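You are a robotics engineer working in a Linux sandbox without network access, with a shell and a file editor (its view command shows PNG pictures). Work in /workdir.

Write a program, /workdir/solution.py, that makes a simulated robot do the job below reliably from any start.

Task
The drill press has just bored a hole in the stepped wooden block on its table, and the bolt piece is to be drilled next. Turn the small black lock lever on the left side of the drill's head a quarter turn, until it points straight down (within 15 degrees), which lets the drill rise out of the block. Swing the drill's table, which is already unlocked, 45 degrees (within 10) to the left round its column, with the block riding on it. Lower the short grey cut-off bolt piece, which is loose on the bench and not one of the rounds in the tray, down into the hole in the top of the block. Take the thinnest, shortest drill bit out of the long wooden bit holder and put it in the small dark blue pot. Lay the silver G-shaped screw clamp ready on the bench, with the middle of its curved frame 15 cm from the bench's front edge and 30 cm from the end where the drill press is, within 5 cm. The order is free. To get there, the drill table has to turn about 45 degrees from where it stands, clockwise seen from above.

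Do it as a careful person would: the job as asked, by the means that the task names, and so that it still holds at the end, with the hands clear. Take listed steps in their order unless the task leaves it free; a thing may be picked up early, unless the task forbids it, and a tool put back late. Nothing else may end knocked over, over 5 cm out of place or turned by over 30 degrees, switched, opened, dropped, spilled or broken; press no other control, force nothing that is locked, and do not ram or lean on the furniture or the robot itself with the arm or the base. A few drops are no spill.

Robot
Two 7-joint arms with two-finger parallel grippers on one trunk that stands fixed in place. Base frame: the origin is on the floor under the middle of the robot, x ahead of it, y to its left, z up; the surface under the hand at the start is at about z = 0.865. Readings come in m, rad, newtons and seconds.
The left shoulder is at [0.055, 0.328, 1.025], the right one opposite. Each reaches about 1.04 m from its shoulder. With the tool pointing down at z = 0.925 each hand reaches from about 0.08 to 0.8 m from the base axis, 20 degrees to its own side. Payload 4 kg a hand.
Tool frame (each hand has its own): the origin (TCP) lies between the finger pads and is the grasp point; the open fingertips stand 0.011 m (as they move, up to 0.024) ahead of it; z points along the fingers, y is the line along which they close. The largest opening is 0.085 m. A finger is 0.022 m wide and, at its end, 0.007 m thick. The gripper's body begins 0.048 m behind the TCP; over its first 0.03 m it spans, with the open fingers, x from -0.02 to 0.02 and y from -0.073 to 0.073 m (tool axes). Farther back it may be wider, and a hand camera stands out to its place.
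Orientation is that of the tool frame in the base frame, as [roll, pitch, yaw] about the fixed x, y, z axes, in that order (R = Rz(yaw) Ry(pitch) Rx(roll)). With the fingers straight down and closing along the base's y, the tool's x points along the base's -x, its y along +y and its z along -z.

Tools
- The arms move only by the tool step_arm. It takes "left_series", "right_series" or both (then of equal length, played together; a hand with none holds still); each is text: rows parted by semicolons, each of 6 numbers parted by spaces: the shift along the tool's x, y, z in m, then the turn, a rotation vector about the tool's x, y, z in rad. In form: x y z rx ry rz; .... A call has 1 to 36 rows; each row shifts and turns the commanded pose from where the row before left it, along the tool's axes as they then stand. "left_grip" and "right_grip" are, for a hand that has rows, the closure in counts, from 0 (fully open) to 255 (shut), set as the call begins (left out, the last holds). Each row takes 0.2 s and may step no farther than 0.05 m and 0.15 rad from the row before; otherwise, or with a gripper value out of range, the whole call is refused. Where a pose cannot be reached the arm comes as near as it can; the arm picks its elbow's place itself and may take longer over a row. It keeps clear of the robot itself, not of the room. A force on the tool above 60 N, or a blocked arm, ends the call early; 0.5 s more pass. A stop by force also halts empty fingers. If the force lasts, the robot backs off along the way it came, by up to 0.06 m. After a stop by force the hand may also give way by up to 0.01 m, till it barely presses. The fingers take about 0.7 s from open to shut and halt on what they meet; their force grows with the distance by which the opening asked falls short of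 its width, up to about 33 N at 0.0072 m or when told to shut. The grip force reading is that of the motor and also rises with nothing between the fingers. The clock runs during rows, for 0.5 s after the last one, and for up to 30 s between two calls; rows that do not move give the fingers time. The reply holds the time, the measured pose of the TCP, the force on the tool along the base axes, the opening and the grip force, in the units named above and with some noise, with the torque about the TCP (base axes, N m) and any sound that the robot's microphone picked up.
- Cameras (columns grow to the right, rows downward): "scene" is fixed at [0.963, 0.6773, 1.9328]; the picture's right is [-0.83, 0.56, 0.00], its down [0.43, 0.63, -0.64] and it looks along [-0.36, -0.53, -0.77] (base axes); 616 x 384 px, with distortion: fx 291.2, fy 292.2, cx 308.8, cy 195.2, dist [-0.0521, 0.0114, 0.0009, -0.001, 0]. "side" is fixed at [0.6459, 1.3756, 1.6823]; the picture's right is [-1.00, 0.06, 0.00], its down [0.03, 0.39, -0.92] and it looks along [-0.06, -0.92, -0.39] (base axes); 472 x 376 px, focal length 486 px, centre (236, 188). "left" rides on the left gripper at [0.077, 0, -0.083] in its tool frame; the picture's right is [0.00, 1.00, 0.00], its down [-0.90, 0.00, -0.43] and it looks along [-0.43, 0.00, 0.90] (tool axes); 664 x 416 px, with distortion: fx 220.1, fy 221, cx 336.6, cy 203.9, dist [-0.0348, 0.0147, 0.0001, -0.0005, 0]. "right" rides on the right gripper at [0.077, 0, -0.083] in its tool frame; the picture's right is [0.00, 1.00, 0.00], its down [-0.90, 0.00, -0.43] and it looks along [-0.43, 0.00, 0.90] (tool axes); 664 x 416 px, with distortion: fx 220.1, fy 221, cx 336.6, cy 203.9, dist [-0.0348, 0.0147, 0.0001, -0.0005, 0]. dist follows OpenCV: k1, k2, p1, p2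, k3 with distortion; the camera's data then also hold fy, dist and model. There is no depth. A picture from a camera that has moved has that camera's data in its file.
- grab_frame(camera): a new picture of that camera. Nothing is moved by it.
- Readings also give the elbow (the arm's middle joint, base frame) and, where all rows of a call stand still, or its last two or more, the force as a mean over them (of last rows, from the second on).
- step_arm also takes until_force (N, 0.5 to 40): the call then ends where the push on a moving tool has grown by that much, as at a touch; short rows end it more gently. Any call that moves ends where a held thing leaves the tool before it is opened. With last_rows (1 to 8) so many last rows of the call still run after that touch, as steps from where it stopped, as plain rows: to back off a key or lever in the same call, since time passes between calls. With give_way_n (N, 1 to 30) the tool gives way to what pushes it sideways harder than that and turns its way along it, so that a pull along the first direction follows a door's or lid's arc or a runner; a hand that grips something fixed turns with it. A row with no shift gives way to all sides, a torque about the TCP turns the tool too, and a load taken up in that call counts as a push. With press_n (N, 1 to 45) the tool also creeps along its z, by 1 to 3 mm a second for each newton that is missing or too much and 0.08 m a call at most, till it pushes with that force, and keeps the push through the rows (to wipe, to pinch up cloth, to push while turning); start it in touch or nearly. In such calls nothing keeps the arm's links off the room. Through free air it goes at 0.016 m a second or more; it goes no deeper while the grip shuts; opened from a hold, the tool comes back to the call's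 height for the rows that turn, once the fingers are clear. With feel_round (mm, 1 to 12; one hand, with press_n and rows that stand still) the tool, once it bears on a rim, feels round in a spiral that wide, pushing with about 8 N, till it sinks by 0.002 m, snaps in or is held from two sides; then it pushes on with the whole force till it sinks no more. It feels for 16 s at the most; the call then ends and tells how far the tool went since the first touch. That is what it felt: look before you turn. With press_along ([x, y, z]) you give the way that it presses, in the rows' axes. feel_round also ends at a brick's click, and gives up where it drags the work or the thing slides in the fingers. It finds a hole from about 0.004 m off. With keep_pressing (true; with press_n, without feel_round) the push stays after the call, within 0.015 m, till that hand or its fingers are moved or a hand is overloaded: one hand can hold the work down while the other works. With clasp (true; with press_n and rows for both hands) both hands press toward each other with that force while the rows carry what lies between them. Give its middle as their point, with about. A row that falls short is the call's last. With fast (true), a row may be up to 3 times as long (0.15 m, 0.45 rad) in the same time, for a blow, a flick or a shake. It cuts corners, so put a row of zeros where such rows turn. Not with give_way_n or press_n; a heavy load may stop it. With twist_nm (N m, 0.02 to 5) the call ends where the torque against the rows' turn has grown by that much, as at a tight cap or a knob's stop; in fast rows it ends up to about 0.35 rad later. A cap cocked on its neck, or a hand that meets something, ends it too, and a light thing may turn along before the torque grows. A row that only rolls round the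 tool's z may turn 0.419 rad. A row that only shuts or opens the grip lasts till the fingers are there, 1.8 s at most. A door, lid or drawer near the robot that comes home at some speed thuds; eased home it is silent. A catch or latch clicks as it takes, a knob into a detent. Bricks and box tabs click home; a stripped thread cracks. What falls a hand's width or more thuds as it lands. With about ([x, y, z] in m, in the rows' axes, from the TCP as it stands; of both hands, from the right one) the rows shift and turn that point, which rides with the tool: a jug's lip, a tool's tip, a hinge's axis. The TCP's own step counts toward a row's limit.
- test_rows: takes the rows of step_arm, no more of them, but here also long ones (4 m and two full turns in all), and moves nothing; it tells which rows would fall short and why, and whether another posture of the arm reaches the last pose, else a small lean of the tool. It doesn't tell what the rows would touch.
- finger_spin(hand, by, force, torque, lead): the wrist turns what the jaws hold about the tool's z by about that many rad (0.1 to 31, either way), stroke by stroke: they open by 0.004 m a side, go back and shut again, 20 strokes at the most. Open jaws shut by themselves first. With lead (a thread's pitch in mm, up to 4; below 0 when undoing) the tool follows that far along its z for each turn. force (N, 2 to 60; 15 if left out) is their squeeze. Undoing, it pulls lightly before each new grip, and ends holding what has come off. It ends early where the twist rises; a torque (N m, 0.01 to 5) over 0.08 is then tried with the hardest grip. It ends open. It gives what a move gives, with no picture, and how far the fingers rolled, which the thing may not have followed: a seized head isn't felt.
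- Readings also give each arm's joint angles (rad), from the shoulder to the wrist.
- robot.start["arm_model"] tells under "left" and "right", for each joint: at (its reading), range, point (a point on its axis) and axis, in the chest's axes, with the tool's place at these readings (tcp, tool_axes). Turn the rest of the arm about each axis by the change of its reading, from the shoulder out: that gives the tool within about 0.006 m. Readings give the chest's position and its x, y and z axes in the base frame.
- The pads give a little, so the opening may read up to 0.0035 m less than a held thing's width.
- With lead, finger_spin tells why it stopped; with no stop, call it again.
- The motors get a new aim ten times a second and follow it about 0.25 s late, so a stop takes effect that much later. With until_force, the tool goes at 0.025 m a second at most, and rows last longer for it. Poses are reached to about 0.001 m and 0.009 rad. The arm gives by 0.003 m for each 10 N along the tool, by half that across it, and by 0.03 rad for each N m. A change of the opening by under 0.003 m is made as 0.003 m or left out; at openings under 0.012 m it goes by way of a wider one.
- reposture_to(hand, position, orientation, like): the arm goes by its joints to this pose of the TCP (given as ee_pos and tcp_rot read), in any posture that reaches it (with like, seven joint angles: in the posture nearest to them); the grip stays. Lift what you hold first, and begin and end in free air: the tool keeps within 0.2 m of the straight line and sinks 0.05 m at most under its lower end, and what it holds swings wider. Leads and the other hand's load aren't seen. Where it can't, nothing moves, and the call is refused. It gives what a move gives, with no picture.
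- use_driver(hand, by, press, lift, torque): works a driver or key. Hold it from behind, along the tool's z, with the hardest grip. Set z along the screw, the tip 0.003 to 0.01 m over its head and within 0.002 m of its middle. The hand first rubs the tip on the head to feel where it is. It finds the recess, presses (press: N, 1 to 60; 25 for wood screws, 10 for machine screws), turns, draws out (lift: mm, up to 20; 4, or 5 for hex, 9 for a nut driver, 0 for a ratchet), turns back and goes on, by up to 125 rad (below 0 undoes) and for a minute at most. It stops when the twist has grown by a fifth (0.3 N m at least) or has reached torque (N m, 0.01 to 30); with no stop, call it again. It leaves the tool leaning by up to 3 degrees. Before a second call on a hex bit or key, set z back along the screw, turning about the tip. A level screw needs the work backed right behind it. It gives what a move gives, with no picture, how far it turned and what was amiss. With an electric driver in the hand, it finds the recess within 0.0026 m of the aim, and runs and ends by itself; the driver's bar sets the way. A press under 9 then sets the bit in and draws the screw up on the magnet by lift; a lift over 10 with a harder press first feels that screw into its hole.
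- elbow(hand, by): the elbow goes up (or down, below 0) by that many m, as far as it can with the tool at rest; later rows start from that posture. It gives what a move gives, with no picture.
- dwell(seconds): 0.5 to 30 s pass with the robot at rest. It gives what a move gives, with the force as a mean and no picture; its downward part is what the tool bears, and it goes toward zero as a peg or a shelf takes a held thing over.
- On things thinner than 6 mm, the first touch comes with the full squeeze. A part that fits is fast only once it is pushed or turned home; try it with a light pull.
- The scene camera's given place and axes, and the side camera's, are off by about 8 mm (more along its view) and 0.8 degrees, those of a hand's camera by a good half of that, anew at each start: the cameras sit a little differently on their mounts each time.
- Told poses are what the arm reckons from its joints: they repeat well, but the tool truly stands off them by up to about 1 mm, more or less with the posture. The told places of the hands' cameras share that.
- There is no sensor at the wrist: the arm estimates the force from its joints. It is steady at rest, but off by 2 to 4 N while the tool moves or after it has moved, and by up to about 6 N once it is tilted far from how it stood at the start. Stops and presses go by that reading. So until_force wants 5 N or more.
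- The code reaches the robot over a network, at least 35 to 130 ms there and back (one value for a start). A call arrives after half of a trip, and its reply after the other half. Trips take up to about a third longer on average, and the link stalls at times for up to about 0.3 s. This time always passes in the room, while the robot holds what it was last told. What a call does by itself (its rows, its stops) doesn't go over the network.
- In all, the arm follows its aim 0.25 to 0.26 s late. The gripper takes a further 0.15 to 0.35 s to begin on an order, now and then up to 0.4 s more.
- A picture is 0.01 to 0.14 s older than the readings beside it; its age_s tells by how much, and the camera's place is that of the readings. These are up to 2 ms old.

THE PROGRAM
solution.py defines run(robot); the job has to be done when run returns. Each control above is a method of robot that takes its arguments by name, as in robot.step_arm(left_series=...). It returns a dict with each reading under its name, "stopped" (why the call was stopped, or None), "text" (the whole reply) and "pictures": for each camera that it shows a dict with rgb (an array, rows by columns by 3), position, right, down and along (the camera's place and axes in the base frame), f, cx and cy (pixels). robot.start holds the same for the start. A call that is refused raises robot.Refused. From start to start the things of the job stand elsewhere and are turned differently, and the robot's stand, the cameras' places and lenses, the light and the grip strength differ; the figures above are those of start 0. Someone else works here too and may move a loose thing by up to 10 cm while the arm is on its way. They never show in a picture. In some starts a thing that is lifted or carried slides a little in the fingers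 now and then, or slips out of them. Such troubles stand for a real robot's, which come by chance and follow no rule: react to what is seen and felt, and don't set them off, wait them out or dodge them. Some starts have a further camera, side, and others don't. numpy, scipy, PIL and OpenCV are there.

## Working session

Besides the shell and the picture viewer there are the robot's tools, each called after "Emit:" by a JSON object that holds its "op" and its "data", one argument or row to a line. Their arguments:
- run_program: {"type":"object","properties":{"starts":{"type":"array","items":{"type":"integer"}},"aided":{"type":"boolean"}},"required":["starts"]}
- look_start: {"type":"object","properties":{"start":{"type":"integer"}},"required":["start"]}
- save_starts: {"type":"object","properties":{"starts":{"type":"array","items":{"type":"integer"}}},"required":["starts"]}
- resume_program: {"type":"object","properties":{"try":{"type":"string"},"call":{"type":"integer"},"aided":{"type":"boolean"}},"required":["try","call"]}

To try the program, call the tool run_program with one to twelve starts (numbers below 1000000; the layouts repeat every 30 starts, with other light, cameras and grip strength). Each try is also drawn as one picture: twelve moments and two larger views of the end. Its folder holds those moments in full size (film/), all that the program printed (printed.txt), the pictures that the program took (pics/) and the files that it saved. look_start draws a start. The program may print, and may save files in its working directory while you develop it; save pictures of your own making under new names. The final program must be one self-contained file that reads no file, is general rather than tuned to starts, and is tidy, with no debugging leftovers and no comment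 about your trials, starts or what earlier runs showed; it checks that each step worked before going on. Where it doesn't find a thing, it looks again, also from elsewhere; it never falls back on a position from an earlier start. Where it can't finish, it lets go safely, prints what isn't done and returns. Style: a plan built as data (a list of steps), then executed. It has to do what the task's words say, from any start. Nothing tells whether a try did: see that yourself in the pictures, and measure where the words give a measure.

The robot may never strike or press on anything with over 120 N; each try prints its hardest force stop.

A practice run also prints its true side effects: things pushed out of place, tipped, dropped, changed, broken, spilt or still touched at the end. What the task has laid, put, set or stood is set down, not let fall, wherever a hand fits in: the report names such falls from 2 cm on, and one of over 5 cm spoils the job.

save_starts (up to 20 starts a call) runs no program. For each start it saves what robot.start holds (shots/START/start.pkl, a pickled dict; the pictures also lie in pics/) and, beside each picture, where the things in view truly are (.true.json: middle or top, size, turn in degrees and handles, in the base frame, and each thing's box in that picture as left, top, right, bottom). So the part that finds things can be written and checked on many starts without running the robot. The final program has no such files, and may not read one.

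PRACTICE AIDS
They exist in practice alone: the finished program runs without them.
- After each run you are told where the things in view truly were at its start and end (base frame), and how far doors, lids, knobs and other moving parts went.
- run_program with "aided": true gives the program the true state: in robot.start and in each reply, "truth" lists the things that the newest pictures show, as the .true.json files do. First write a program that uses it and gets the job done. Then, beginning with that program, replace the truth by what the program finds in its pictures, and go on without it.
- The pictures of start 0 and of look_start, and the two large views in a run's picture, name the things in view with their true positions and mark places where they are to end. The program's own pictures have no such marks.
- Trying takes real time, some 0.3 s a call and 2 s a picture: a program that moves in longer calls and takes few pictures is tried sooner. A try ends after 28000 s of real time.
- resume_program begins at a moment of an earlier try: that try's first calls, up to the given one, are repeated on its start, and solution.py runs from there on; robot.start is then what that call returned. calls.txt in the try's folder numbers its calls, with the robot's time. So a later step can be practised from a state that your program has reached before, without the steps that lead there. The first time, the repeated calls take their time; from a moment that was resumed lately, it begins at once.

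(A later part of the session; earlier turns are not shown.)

```bash
cd /workdir && ls && wc -l p*.py && cat p8_plan.py
```

```text
__pycache__
dev.py
dv.py
ed.py
fake.py
kin.py
mont.py
old
p0_head.py
p1_arm.py
p2_cell.py
p3_cam.py
p4_fit.py
p5_things.py
p6_scene.py
p7_job.py
p8_plan.py
pics
runs
sh.py
shots
solution.py
start0
t1.py
t10.py
t11.py
t12.py
t13.py
t14.py
t15.py
t16.py
t17.py
t18.py
t19.py
t2.py
t20.py
t21.py
t22.py
t23.py
t24.py
t25.py
t3.py
t4.py
t5.py
t6.py
t7.py
t8.py
t9.py
tr.py
v
zoom.py
  200 p0_head.py
  431 p1_arm.py
   72 p2_cell.py
  198 p3_cam.py
  167 p4_fit.py
  187 p5_things.py
  288 p6_scene.py
  318 p7_job.py
   48 p8_plan.py
 1909 total


# ---------------------------------------------------------------- the plan

@dataclass(eq=False)
class Step:
    """What is to be done, how, what tells that it is done, which steps come first, and how often it may be tried."""
    name: str
    do: object
    is_done: object
    needs: tuple = ()
    tries: int = 4


def plan(job):
    return [
        Step("find the bench", job.find_bench, lambda: "bench" in job.at, tries=2),
        Step("find the things", job.survey, lambda: "bolt" in job.at, ("find the bench",), 2),
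        Step("turn the lock lever down", job.turn_lever, job.lever_is_down, ("find the things",)),
        Step("have the bolt within reach", job.free_bolt, job.bolt_is_free, ("turn the lock lever down",), 12),
        Step("swing the table", job.swing_table, job.table_is_swung, ("turn the lock lever down",), 6),
        Step("lower the bolt into the hole", job.insert_bolt, job.bolt_is_in, ("swing the table",), 7),
        Step("put the bit in the pot", job.move_bit, job.bit_is_in, ("find the things",), 6),
        Step("lay the clamp ready", job.lay_clamp, job.clamp_is_laid, ("find the things",), 8),
        Step("get the hands clear", job.clear_hands, job.hands_are_clear, ("find the bench",)),
    ]


def execute(steps, recover):
    """Keep doing the first step that is open and may be tried; give the names of those that stay open."""
    while True:
        undone = [step.name for step in steps if not step.is_done()]
        step = next((step for step in steps if step.name in undone and step.tries and not set(step.needs) & set(undone)), None)
        if not step:
            return undone
        step.tries -= 1
        try:
            step.do()
        except Exception as trouble:
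            print(f"{step.name}: {trouble}")
            with suppress(Exception):
                recover()


def run(robot):
    job = Job(robot)
    undone = execute(plan(job), job.recover)
    print(f"Not done: {'; '.join(undone)}." if undone else "The job is done.")
```

```bash
cd /workdir && cat p7_job.py
```

```text
# ---------------------------------------------------------------- the job

TABLE_TURN = 45.0
CLAMP_GOAL = (0.15, 0.30, 0.0)
CLAMP_MIDDLE = np.array([0.012, 0.0, 0.0])
APPROACH, LIFT = 0.07, 0.045
POTTING = Limits(0.017, ("pot", "bench", "clutter"))
SLACK = 0.022  # how much wider than a thing the fingers open to take it
LEVER_WIDTH = 0.0145


def grasp_poses(hold, frame):
    return [hold.pose(frame.to_base(foot), frame.yaw + azimuth, tilt) for foot, azimuth, tilt, _ in hold.grasps]


def setting(frames, hold):
    """The ways to set a held thing down at one of these frames, the first by preference, and their limits."""
    ways = [Way([raised(pose, LIFT), pose], 0.3 * k, frame) for k, frame in enumerate(frames) for pose in grasp_poses(hold, frame)]
    return ways, Limits(hold.width, (hold.name, "bench", "clutter", "holder"), hold)


class Job(Scene):
    """The steps of the job, and what tells that each of them is done."""

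    def __init__(self, robot):
        super().__init__(robot)
        self.reachable_bolt = None

    # ------------------------------------------------------------ taking and setting down

    def taking(self, hold, margin=0.004, onward=()):
        """The ways to take a thing from where it is, and their limits."""
        frame = self.at[hold.name]
        ways = [Way([backed(pose, APPROACH), pose, raised(pose, LIFT)], hold.cost + hold.grasps[k][3], k)
                for k, pose in enumerate(grasp_poses(hold, frame))]
        under = [name for name, solid in self.ledges() if solid.distance(frame.origin) < 0.002]
        return ways, Limits(hold.width + SLACK, (hold.name, "bench", "clutter", *under), margin=margin, onward=onward)

    def best_hold(self, name, later, margin=0.004):
        """The arm and the hold that suit best both the taking of a thing and its later move, or None."""
        return self.cell.cheapest({hold: [self.taking(hold, margin), later(hold)] for hold in HOLDS[name][self.at[name].fallen]})

    def pick(self, name, later):
        """Take a loose thing in a posture that suits its later move, and lift it; give the arm that holds it."""
        self.know(name)
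        arm, hold = self.best_hold(name, later) or (None, None)
        if not arm:
            self.unsure.add(name)
            raise NoWay(f"neither arm finds a clear way to the {name}")
        self.cell.use(arm).grip(hold.width + SLACK)
        onward = [pose for _, way, _ in arm.rank(*later(hold))[:1] for pose in (arm.detours(way.poses[0])[3], *way.poses)]
        way = arm.reach(*self.taking(hold, onward=onward))
        if not self.is_still_there(name, arm):
            raise Trouble(f"the {name} is no longer where it was seen")
        there = arm.feel(grasp_poses(hold, self.at[name])[way.note], 9) < 0.004 and self.is_still_there(name, arm)
        seen_foot = (self.at[name].to_base(hold.grasps[way.note][0]) - arm.place) @ arm.axes
        self.unsure.add(name)
        if not (there and 0.6 * hold.width < arm.grip(0) + 0.001 < 1.2 * hold.width + 0.002):
            arm.grip(hold.width + SLACK)
            arm.glide(way.poses[0], pace=0.015, contact=True)
            raise Trouble(f"the {name} did not come between the fingers")
        del self.cell.room[name]
        arm.hold = replace(hold, foot=np.array([seen_foot[0], hold.foot[1], seen_foot[2]]))
        arm.shift(LIFT * UP, pace=0.006)
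        return arm

    def let_go(self, arm, *way_out):
        """Open the fingers, and take them off the thing through these poses, or else upward."""
        hold, arm.hold = arm.hold, None
        arm.grip(hold.width + 0.014)
        arm.glide(*way_out or [raised((arm.place, arm.axes), LIFT)], pace=0.015, contact=True)

    def set_down(self, arm, frames):
        """Set what an arm holds down at one of these frames."""
        name = arm.hold.name
        way = arm.reach(*setting(frames, arm.hold))
        if arm.feel(raised(way.poses[1], 0.006), 9) < 0.003:
            arm.feel(raised(way.poses[1], -0.001), 9, 0.001)
        self.note(name, way.note)
        self.let_go(arm)

    def spots_for(self, name):
        """Bare places for a thing, in easy reach before the drill."""
        drill = self.at["drill"]
        near = drill.origin + (0.6 if name == "bit" else 0.33) * heading(drill.yaw + (125 if name == "bit" else 150))
        spots = [replace(self.at[name], origin=spot) for spot in self.bare_spots(near)[:4]]
        if not spots:
            raise Trouble(f"there is no bare spot for the {name}")
        return spots

    def bring_nearer(self, name):
        spots = self.spots_for(name)
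        self.set_down(self.pick(name, partial(setting, spots)), spots)

    def recover(self):
        """After trouble: set down what a hand still holds, and note where a thing has slipped out."""
        for arm in self.cell.arms.values():
            name = arm.hold and arm.hold.name
            with suppress(Trouble):
                if name and not arm.has_slipped:
                    self.set_down(arm, [self.at[name]] if name == "clamp" else self.spots_for(name))
            with suppress(Trouble):
                if arm.hold and not arm.has_slipped:
                    arm.feel(raised((arm.place, arm.axes), BENCH_HEIGHT - arm.foot[2]), 9)
            if arm.hold:
                self.note(name, Frame(self.ground_under(arm.foot), self.at[name].yaw, fallen=name != "clamp"))
                self.let_go(arm)

    def clear_hands(self):
        for arm in self.cell.arms.values():
            self.cell.park(arm)

    def hands_are_clear(self):
        return len(self.cell.parked) == len(HANDS)

    # ------------------------------------------------------------ the lock lever

    def lever_pose(self, angle, fingers, side):
        """The pose, with the fingers along this line, that holds the lever's handle at this angle below level."""
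        along = self.at["head"].moved(yaw=180, lean=90 + angle)
        closing = side * unit(np.cross(along.axes[:, 2], fingers))
        return backed((along.to_base((0, 0, 0.046)), np.stack([np.cross(closing, fingers), closing, fingers], 1)), 0.012)

    def turning(self):
        """The ways to take the lever by its handle and turn it down, and their limits."""
        ways = []
        for slant, pitch, side in product((0, 12, 24, 36), (0, 12, -12), (1, -1)):
            grasp = aim(self.at["head"].yaw - 90 + slant, pitch)[:, 2], side
            poses = [self.lever_pose(angle, *grasp) for angle in np.linspace(self.lever_angle, 95, 5)]
            ways.append(Way([backed(poses[0], 0.06), *poses, backed(poses[-1], 0.05)], (slant + abs(pitch)) / 25, grasp))
        return ways, Limits(LEVER_WIDTH + SLACK, ("lever",))

    def turn_lever(self):
        head = self.know("head")
        if self.lever_is_down():
            return
        arm = self.cell.choose(self.turning())
        arm.grip(LEVER_WIDTH + SLACK)
        way = arm.reach(*self.turning())
        self.unsure.add("head")
        lag = np.zeros(3)
        held = arm.feel(way.poses[1], 12) < 0.004 and abs(arm.grip(0) - LEVER_WIDTH) < 0.005
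        for _ in range(4 * held):
            x, _, z = head.to_local(arm.place + 0.012 * arm.axes[:, 2])
            self.lever_angle = np.degrees(np.arctan2(-z, -x))
            if self.lever_angle > 85:
                break
            poses = [self.lever_pose(angle, *way.note) for angle in np.linspace(self.lever_angle, 95, 8)[1:]]
            lag = lag + poses[-1][0] - arm.place if arm.glide(*poses, pace=0.012, contact=True) else np.zeros(3)
        arm.shift(-lag)
        arm.grip(LEVER_WIDTH + SLACK)
        self.note_head(head.moved(COLUMN_FROM_LEVER))
        arm.shift(-0.06 * arm.axes[:, 2])
        self.know("head")

    def lever_is_down(self):
        return "head" not in self.unsure and self.lever_angle >= 82 and self.drill_is_up

    # ------------------------------------------------------------ the table

    def pushing(self, goal):
        """The ways to push the table's edge round to this angle with shut fingers, and their limits."""
        start, drill = self.table_angle(), self.at["drill"]
        side, ways = (-1 if goal > start else 1), []
        for slant, follow, pitch in product((15, 0, 30, -15), (0.8, 0.4), (35, 50)):
            poses = []
            for angle in np.linspace(start + 5 * side, goal, 8):
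                axes = aim(drill.yaw - start - side * slant - follow * (angle - start), pitch)
                poses.append(backed((drill.moved(yaw=-angle).to_base((-0.198, 0.094 * side, 0.116)), axes), 0.016))
            ways.append(Way([backed(poses[0], APPROACH), *poses], abs(slant - 15) / 30 + (0.8 - follow), side))
        return ways, Limits(0, ("table",))

    def push_table(self, goal):
        self.know("table")
        if abs(self.table_angle() - goal) < 4:
            return
        arm = self.cell.choose(self.pushing(goal))
        arm.grip(0)
        way = arm.reach(*self.pushing(goal))
        self.unsure.add("table")
        if arm.feel(way.poses[1], 12) < 0.004:
            arm.glide(*way.poses[2:], pace=0.005, until_force=40, contact=True)
            nearest = np.argmin([norm(place - arm.place) for place, _ in way.poses[1:]])
            self.note_table(np.linspace(self.table_angle(), goal, len(way.poses) - 1)[nearest])
            arm.shift(0.012 * way.note * self.at["table"].axes[:, 1])
        arm.shift(-APPROACH * arm.axes[:, 2])
        self.know("table")

    def swing_table(self):
        self.push_table(TABLE_TURN)

    def table_is_swung(self):
        return "table" in self.at.keys() - self.unsure and abs(self.table_angle() - TABLE_TURN) < 5

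    # ------------------------------------------------------------ the bolt piece

    def inserting(self, hold):
        """The ways to lower the held bolt into the block's hole from where the hand sees that, and their limits."""
        mouth, short = self.at["block"].origin, np.interp(hold.pitch, (0, 40), (0.12, 0.03))
        ways = [Way([hold.pose(mouth + height * UP - back * heading(azimuth), azimuth)
                     for height, back in ((0.025, short), (0.006, 0), (-0.013, 0))], note=azimuth)
                for azimuth in range(0, 360, 15) if hold.foot_is_free]
        return ways, Limits(0.025, ("block",), hold)

    def free_bolt(self):
        """See to it that the bolt can be taken to the hole with the table swung; if need be, put it elsewhere."""
        try:
            self.know("bolt")
        except Trouble:
            self.push_table(TABLE_TURN * (self.table_angle() < TABLE_TURN / 2))
            raise
        with self.table_imagined_at(TABLE_TURN):
            if self.bolt_is_in() or self.best_hold("bolt", self.inserting, 0.008):
                self.reachable_bolt = self.at["bolt"]
                return
        if not self.best_hold("bolt", partial(setting, self.spots_for("bolt"))):
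            self.push_table(TABLE_TURN * (self.table_angle() < TABLE_TURN / 2))
        self.bring_nearer("bolt")

    def bolt_is_free(self):
        return self.bolt_is_in() or "bolt" in self.at.keys() - self.unsure and self.at["bolt"] is self.reachable_bolt

    def insert_bolt(self):
        arm = self.pick("bolt", self.inserting)
        for radius in (2, 3, 4):
            azimuth = arm.reach(*self.inserting(arm.hold)).note
            self.note("block", fit([arm.look()], self.at["block"], (0.003, 0.003, 0, 1), self.solids("block"), HOLE)[1])
            mouth = self.at["block"].origin
            arm.glide(arm.hold.pose(mouth + 0.01 * UP, azimuth), pace=0.01)
            if arm.feel(arm.hold.pose(mouth - 0.012 * UP, azimuth), 6, 0.002) > 0.004:
                arm.step([np.zeros(6)] * 3, press_n=8, feel_round=radius, press_along=(-UP @ arm.axes).tolist())
            if arm.foot[2] < mouth[2] - 0.007:
                self.let_go(arm)
                self.note("bolt", Frame(mouth - 0.024 * UP))
                return self.know("bolt")
            arm.shift(0.025 * UP)
        raise Trouble("the bolt does not go into the hole")

    def bolt_is_in(self):
        return "bolt" in self.inside

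    # ------------------------------------------------------------ the drill bit

    def release_way(self, arm, hold, azimuth):
        """The way, with about this azimuth, that brings the held bit deepest into the pot and leaves the hand room."""
        pot, balls = self.at["pot"].origin, hand_balls(POTTING.opening)
        fingers = corners((-0.011, 0.011), (-0.016, 0.016), (0.024, -0.02))
        solids = self.solids("holder", "wall", "clutter", "clamp")

        def judge(changes):
            """Costs of turning the hand and of shifting the bit's foot from the pot's middle, and the hand's poses."""
            axes = turn(changes[:, :3]) @ aim(azimuth, hold.pitch)
            foot, shank = changes[:, 3:] + POT_HEIGHT / 2 * UP, axes @ (UP @ aim(0, hold.pitch))
            place, depth = pot + foot - axes @ hold.foot, np.maximum(POT_HEIGHT - foot[:, 2:], 0)
            aside = np.maximum(norm(foot[:, :2]), norm((foot + depth * shank / shank[:, 2:])[:, :2]))
            centres, tips = (place[:, None] + local @ np.swapaxes(axes, 1, 2) for local in (balls[:, :3], fingers))
            gap = np.min([solid.distance(centres) - balls[:, 3] for solid in solids], (0, 2))
            slack = arm.chain.slack(place + (depth + 0.005) * UP, axes)
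            height = foot[:, 2] - POT_FLOOR
            faults = np.c_[0.0055 - gap, aside - 0.017, 0.004 - slack, 0.007 - height, (0.82 - shank[:, 2]) / 10,
                           pot[2] + POT_HEIGHT + 0.003 - tips[..., 2].min(1)]
            own = np.interp(height, (0, 0.012, 0.034, 0.1), (0, 0.5, 7, 100)) + 40 * aside + norm(changes[:, :3])
            room = 60 * np.maximum(0.025 - gap, 0) + 40 * np.maximum(0.025 - slack, 0)
            return own + 5000 * np.maximum(faults, 0).sum(1), room, place, axes, depth

        best = climb(lambda changes: -sum(judge(changes)[:2]), (0.2, 0.2, 0.1, 0.008, 0.008, 0.015), 22, 200)[0]
        cost, _, place, axes, depth = (part[0] for part in judge(best[None]))
        above = place + (depth + 0.005) * UP, axes
        return Way([backed(raised(above, 0.025), 0.02), above, (place, axes)], cost)

    def potting(self, hold):
        """The ways to lower the held bit into the pot, and their limits."""
        arm = min(self.cell.arms.values(), key=lambda arm: norm(arm.shoulder - self.at["bit"].origin))
        azimuth = bearing(self.at["pot"].origin - arm.shoulder)
        ways = [self.release_way(arm, hold, azimuth + aside) for aside in (-45, -22, 0, 22, 45) if hold.foot_is_free]
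        return ways, replace(POTTING, hold=hold)

    def move_bit(self):
        self.know("pot")
        fallen = self.know("bit").fallen
        if self.bit_is_in():
            return
        if fallen and not self.best_hold("bit", self.potting):
            self.bring_nearer("bit")
        arm, doubted = self.pick("bit", self.potting), None
        for _ in range(4):
            pot = self.know("pot")
            before, above, inside = arm.reach(*self.potting(arm.hold)).poses
            arm.glide(above, pace=0.015)
            seen_twice = doubted and norm(pot.origin - doubted.origin) < 0.005
            if arm.feel(inside, 6) < 0.012 and (seen_twice or is_over_pot(arm.look(), pot)):
                self.let_go(arm, above, before)
                self.note("bit", Frame(pot.origin, fallen=True))
                return self.know("bit")
            arm.glide(above, before, pace=0.01, contact=True)
            self.unsure.add("pot")
            doubted = pot
        raise Trouble("the bit does not go into the pot")

    def bit_is_in(self):
        return "bit" in self.inside

    # ------------------------------------------------------------ the clamp

    def clamp_goals(self):
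        goal = self.at["bench"].to_base(CLAMP_GOAL)
        return [Frame(goal, self.at["clamp"].yaw + aside).moved(-CLAMP_MIDDLE) for aside in (0, 15, -15, 35, -35, 60, -60)]

    def lay_clamp(self):
        self.know("clamp")
        if not self.clamp_is_laid():
            self.set_down(self.pick("clamp", partial(setting, self.clamp_goals())), self.clamp_goals())
            self.know("clamp")

    def clamp_is_laid(self):
        return "clamp" in self.at.keys() - self.unsure and norm(self.at["clamp"].origin - self.clamp_goals()[0].origin) < 0.02
```

```bash
cd /workdir && cat p6_scene.py
```

```text
# ---------------------------------------------------------------- looking

SURVEY = {  # for each hand: the place looked at in the bench's frame, distance, azimuth and pitch
    "left": (((0.42, 0.65, 0), 0.45, 0, 75), ((0.25, 0.45, 0), 0.33, -30, 85), ((0.62, 0.42, 0), 0.38, -20, 60),
             ((0.62, 0.70, 0), 0.36, 5, 60)),
    "right": (((0.28, 0.25, 0), 0.40, 15, 75), ((0.22, 0.42, 0), 0.33, 45, 80), ((0.47, 0.14, 0.05), 0.34, -35, 55))}
SWEEP = corners((0.15, 0.40, 0.65), (0.25, 0.50, 0.75), (0,))


class Scene:
    """Where the things on the bench are, which of that is unsure, and the ways to see them."""

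    def __init__(self, robot):
        self.cell = Cell(robot)
        self.at, self.unsure, self.inside = {}, set(), set()
        self.surveys, self.before = [], {}
        self.lever_angle, self.drill_is_up = 0.0, False

    def note(self, name, frame):
        """Keep where a thing is, so that the arms stay clear of it."""
        self.at[name] = frame
        self.cell.room[name] = KINDS[name][1].solids(frame) if frame.fallen else SHAPES[name](frame)

    def confirm(self, name, frame):
        """Keep where a thing has been seen from close by, and the pictures so far, which show where it was not."""
        self.note(name, frame)
        self.before[name] = [shot for arm in self.cell.arms.values() for shot in arm.mount.shots]

    def solids(self, *names):
        return [solid for name in names for solid in self.cell.room.get(name, ())]

    def know(self, name):
        """Where a thing is; if that is unsure, it is looked for first."""
        if name in self.unsure:
            getattr(self, f"see_{name}", partial(self.seek, name))()
            self.unsure.discard(name)
        return self.at[name]

    def find_bench(self):
        """Find the bench's corner by the drill, from where the hands stand or else from over the front edge."""
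        shots = [arm.look() for arm in self.cell.arms.values()]
        for y in (None, -0.45, -0.2):
            if y:
                self.cell.room["bench"] = [Solid(Frame(np.zeros(3)), (0.2, -2, 0), (2, 2, BENCH_HEIGHT + 0.1)),
                                           Solid(Frame(np.zeros(3)), (0.5, -2, 0), (2, 2, 2))]
                shots.append(self.cell.arms["right"].observe(vantages(np.array([0.25, y, BENCH_HEIGHT]), 0.45, 90, 85)))
            surplus, bench = BENCH.candidates(shots, np.array([0.3, -0.4, BENCH_HEIGHT]), (0.2, 0.45), 1)[0]
            if surplus > 0:
                self.at["bench"], self.surveys = bench, shots
                self.cell.room.update(bench_room(bench), head=[Solid(bench, (0.32, -0.1, 0), (0.9, 0.25, 1))],
                                      holder=[Solid(bench, (0.6, 0.4, 0), (0.9, 1.0, 0.15))])
                return
        raise Trouble("the bench's corner is not to be seen")

    def survey(self):
        """Look the bench over with both hands, and note the drill and the loose things roughly."""
        bench = self.at["bench"]
        for hand, views in SURVEY.items():
            arm = self.cell.use(self.cell.arms[hand])
            for target, *view in views:
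                with suppress(NoWay):
                    self.surveys.append(arm.observe(vantages(bench.to_base(target), *view)))
        bench = self.at["bench"] = fit(self.surveys, bench, (0.005, 0.005, 0, 1), pattern=BENCH.pattern)[1]
        self.cell.room.update(bench_room(bench))
        surplus, drill = DRILL.candidates(self.surveys, bench.to_base((0.55, 0.15, 0)), (0.25, 0.2), 2, bench.yaw)[0]
        if surplus < 0:
            raise Trouble("the drill press is not to be seen")
        self.note("drill", drill)
        self.note("table", drill)
        self.note_head(drill)
        self.note_block_under_drill()
        for name in ("holder", "clamp", "pot", "bolt"):
            self.note(name, self.sightings(name, self.surveys, *self.whole_bench())[0][1])
        self.confirm("bit", self.at["holder"].moved((0, 0, BIT_FOOT)))
        self.unsure |= {"head", "bit", "clamp", "pot", "bolt"}

    def whole_bench(self):
        half = np.array(BENCH_SIZE) / 2
        return self.at["bench"].to_base((*half, 0)), half

    def ledges(self):
        """The solids on top of which a thing may land instead of on the bench, with their names."""
        return [("drill", self.cell.room["drill"][0]), ("table", self.cell.room["table"][0]),
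                *(("block", solid) for solid in self.cell.room["block"])]

    def ground_under(self, point):
        tops = [solid.top for _, solid in self.ledges() if solid.distance(at_height(point, solid.top)) < 1e-6]
        return at_height(point, max([BENCH_HEIGHT] + [top for top in tops if top < point[2] + 0.015]))

    def may_be_at(self, name, frame):
        """Whether a place is on a surface and in no other thing, and showed no such rod while this one was elsewhere."""
        kind, place = KINDS[name][frame.fallen], frame.origin
        others = self.solids("drill", "block", *({"holder", "clamp", "pot"} - self.unsure - {name}) & set(self.at))
        is_new = (len(kind.least) < 3 or norm(place - self.at.get(name, frame).origin) < 0.015
                  or silhouette(self.before.get(name, ()), *kind.solids(frame)) < 0.35)
        return (is_new and norm(self.ground_under(place) - place) < 0.001
                and all(solid.distance(place + 0.01 * UP) > 0.004 for solid in others))

    def sightings(self, name, shots, middle, reach):
        """Where a loose thing may be, the likeliest first, each with how sure that is."""
        kinds = [kind for kind in KINDS[name] if kind.pattern and (name in self.before or not kind.fallen)]
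        areas = [(at_height(middle, BENCH_HEIGHT), reach)]
        if len(KINDS[name]) > 1 and name in self.before:
            areas += [(at_height(solid.middle, solid.top), 0.12) for _, solid in self.ledges()
                      if solid.distance(at_height(middle, solid.top)) < np.max(reach)]
        count = 2 if name in ("holder", "clamp") or np.max(reach) < 0.05 else 8
        found = [pair for kind, area in product(kinds, areas) for pair in kind.candidates(shots, *area, count)]
        found.sort(key=lambda pair: -pair[0])
        return [pair for pair in found if self.may_be_at(name, pair[1])] or [(-1.0, found[0][1])]

    def views_of(self, target, distance=0.27, pitch=68, aside=22):
        """Two close pictures of a place, from the side of the nearer shoulder."""
        shoulder = min((arm.shoulder for arm in self.cell.arms.values()), key=lambda point: norm(point - target))
        azimuth = bearing(target - shoulder)
        return self.cell.observe(*(vantages(target, distance, azimuth + side * aside, pitch) for side in (1, -1)))

    def suggestions(self, name):
        """Places to look for a loose thing, and from how steeply above and how far aside to look: where it
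        last was, then what old and new pictures of the whole bench suggest."""
        last = self.at[name].origin
        yield last, 68, 22
        yield at_height(last, BENCH_HEIGHT), 48, 40
        for fresh in (False, True):
            if fresh:
                self.surveys = self.cell.observe(*(vantages(spot, 0.3, 0, 70) for spot in self.at["bench"].to_base(SWEEP)))
            if fresh or name not in self.before:
                yield from [(frame.origin, 68, 22) for _, frame in self.sightings(name, self.surveys, *self.whole_bench())[:3]]

    def seek(self, name):
        """Find a loose thing from close by; give the pictures that show it."""
        for place, *view in self.suggestions(name):
            with suppress(NoWay):
                shots = self.views_of(place + 0.02 * UP, 0.27, *view)
                for reach in (0.02, 0.17):
                    surplus, frame = self.sightings(name, shots, place, reach)[0]
                    if surplus > 0.05 * (reach < 0.05):
                        self.confirm(name, frame)
                        return shots
        raise Trouble(f"the {name} is not to be seen")

    def is_still_there(self, name, arm):
        """Whether the hand that has come to a thing sees it in its place; notes what it sees."""
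        frame = KINDS[name][self.at[name].fallen].recheck(arm.look(), self.at[name])
        if frame:
            self.confirm(name, frame)
        else:
            self.unsure.add(name)
        return bool(frame)

    def bare_spots(self, near):
        """Places where the bench is bare and clear of the drill's table, the nearest first."""
        spots = lattice(near - 0.3, near + 0.3, 0.03, BENCH_HEIGHT).reshape(-1, 3)
        around = spots[:, None] + np.vstack([circle(0.015, 0, 6), circle(0.04, 0)])
        good = evidence(self.surveys, "wood", around).mean(1) > 0.85
        good &= self.at["bench"].to_local(spots)[:, :2].min(1) > 0.12
        for solid in self.solids("drill", "wall", "holder", "pot", "clamp"):
            good &= solid.distance(spots) > 0.07
        good &= norm((spots - self.at["drill"].origin)[:, :2]) > 0.3
        return sorted(spots[good], key=lambda spot: norm(spot - near))

    # ------------------------------------------------------------ the drill press

    def note_head(self, frame):
        """Note the head and its lever by a frame at the column's foot that is turned like the head."""
        self.note("head", frame.moved(-COLUMN_FROM_LEVER))
        self.cell.room["lever"] = lock_lever(self.at["head"], self.lever_angle)

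    def note_block_under_drill(self):
        quill = self.at["head"].to_base(QUILL_FROM_LEVER)
        self.note("block", Frame(at_height(quill, BENCH_HEIGHT + BLOCK_TOP), self.at["table"].yaw))

    def see_head(self):
        """Measure the head's place, the lever's angle and the chuck's height."""
        head = self.at["head"]
        shots = self.cell.observe(*(vantages(head.to_base((0, -0.01, -0.02)), distance, head.yaw + azimuth, pitch, 0.5)
                                    for distance, azimuth, pitch in ((0.26, -52, 14), (0.22, -80, 22))))
        heads = [self.at["drill"].moved(yaw=yaw).moved(-COLUMN_FROM_LEVER) for yaw in range(-15, 16)]
        head = max(heads, key=lambda frame: sharpness(shots, drill_head(frame)))
        score, head = fit(shots, head, (0.002, 0.003, 0.001, 1), drill_head(head))
        if score < 0.35:
            raise Trouble("the drill's head is not to be made out")
        self.lever_angle = max(range(-20, 101, 2), key=lambda a: sharpness(shots, lock_lever(head, a), drill_head(head)))
        self.note_head(head.moved(COLUMN_FROM_LEVER))
        self.drill_is_up = collar_height(shots[0], head) > -0.07
        if not self.drill_is_up:
            self.note_block_under_drill()

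    def table_angle(self):
        return self.at["drill"].yaw - self.at["table"].yaw

    def note_table(self, angle):
        """Note the table at this angle, with the block riding on it."""
        old, new, riding = self.at["table"], self.at["drill"].moved(yaw=-angle), self.at["block"]
        self.note("block", new.moved(old.to_local(riding.origin), riding.yaw - old.yaw))
        self.note("table", new)

    @contextmanager
    def table_imagined_at(self, angle):
        true_angle = self.table_angle()
        self.note_table(angle)
        try:
            yield
        finally:
            self.note_table(true_angle)

    def see_table(self):
        """Measure the table's angle and the place of the block on it; give the pictures."""
        azimuth = self.at["table"].yaw / 2 - 30
        shots = self.cell.observe(*(vantages(self.at["block"].origin, distance, azimuth + aside, pitch, 0.6)
                                    for distance, aside, pitch in ((0.24, 10, 50), (0.17, -10, 72))))
        drill, screens = self.at["drill"], self.solids("head")
        self.note_table(max(range(-6, 66), key=lambda a: sharpness(shots, drill_table(drill.moved(yaw=-a)), screens)))
        frame = self.at["block"]
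        for spread in (0.008, 0.002):
            score, frame = fit(shots, frame, (spread, spread, 0, 400 * spread), block(frame), screens=screens)
        if score < 0.35:
            raise Trouble("the block is not to be made out on the table")
        self.note("block", frame)
        return shots

    # ------------------------------------------------------------ the bolt piece and the drill bit

    def see_bolt(self):
        """Find the bolt; if it was let go over the block, it may be in the hole."""
        if norm(self.at["bolt"].origin - self.at["block"].origin) < 0.04 and shows_bolt(self.see_table(), self.at["block"]):
            self.inside.add("bolt")
        else:
            self.seek("bolt")

    def see_holder(self):
        """Measure the holder, and tell its thin end from the other by the bits that stand in it; give the pictures."""
        shots = self.views_of(self.at["holder"].to_base((0, -0.136, 0.04)), 0.26, 48)
        frame = self.sightings("holder", shots, self.at["holder"].to_base((0, -0.136, 0)), 0.2)[0][1]
        fits = [fit(shots, end, (0.003, 0.003, 0, 1), holder(end)) for end in (frame, frame.moved((0, -0.272, 0), 180))]
        score, frame = max(fits, key=lambda pair: pair[0])
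        if score < 0.22:
            raise Trouble("the bit holder is not to be made out")
        self.note("holder", frame)
        return shots

    def see_bit(self):
        """Find the thinnest bit: in the pot if it was let go near that, else in the holder or lying about."""
        if self.at["bit"].fallen and norm(self.at["bit"].origin - self.at["pot"].origin) < 0.08:
            shots = self.seek("pot")
            if shows_bit(shots, self.at["pot"]) or shows_bit(self.views_of(self.at["pot"].origin, 0.22, 80, 50), self.at["pot"]):
                return self.inside.add("bit")
        shots = self.see_holder()
        slot = self.at["holder"].moved((0, 0, BIT_FOOT))
        if sharpness(shots, BIT.solids(slot)[:1]) > 0.14:
            self.confirm("bit", slot)
        else:
            self.seek("bit")


def collar_height(shot, head):
    """Height of the chuck's black collar over the lever's pivot."""
    axis = head.to_base(QUILL_FROM_LEVER)
    heights = np.arange(-0.115, -0.045, 0.001)
    face = 0.02 * heading(bearing(shot.place - axis) + np.linspace(-45, 45, 9))
    light = np.median(shot.sample(shot.light, axis + heights[:, None, None] * UP + face)[0], 1)
    return float(heights[ndimage.uniform_filter1d(light, 15).argmin()])


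def shows_bolt(shots, block):
    """Whether the bolt's shiny top fills the block's hole, and nothing stands up from there."""
    top, above = block.to_base(disc(0.003, 0.002, 0.001)), block.to_base(disc(0.002, 0.016, 0.001))
    shine = [shot.sample(shot.steel, top)[0].mean() + np.ptp(shot.sample(shot.light, top)[0]) / 2 for shot in shots]
    return np.mean(shine) > 1.1 and min(shot.sample(shot.odd, above)[0].mean() for shot in shots) < 0.6


def shows_bit(shots, pot):
    """Whether a thin dark line leads from the pot's floor up to its rim."""
    start, aside = corners(range(0, 360, 6), range(-50, 51, 6)).T
    foot, top = 0.02 * heading(start) + POT_FLOOR * UP, -0.024 * heading(start + aside) + POT_HEIGHT * UP
    lines = pot.to_base(np.linspace(foot, top, 14, axis=1)[:, 1:-1])
    total, count = 0.0, 0
    for shot in shots:
        dark, seen = shot.sample(shot.dark_lines, lines)
        seen &= norm((shot.on_level(shot.project(lines), pot.origin[2] + POT_HEIGHT) - pot.origin)[..., :2]) < 0.021
        total, count = total + (dark * seen).sum(1), count + seen.sum(1)
    return (total / np.maximum(count, 12)).max() > 0.3


def is_over_pot(shot, pot):
    """Whether no bench shows, between or beside the fingers, where the pot's mouth should be."""
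    return shot.sample(shot.wood, pot.to_base(disc(0.019, POT_HEIGHT, 0.0007)))[0].mean() < 0.025
```

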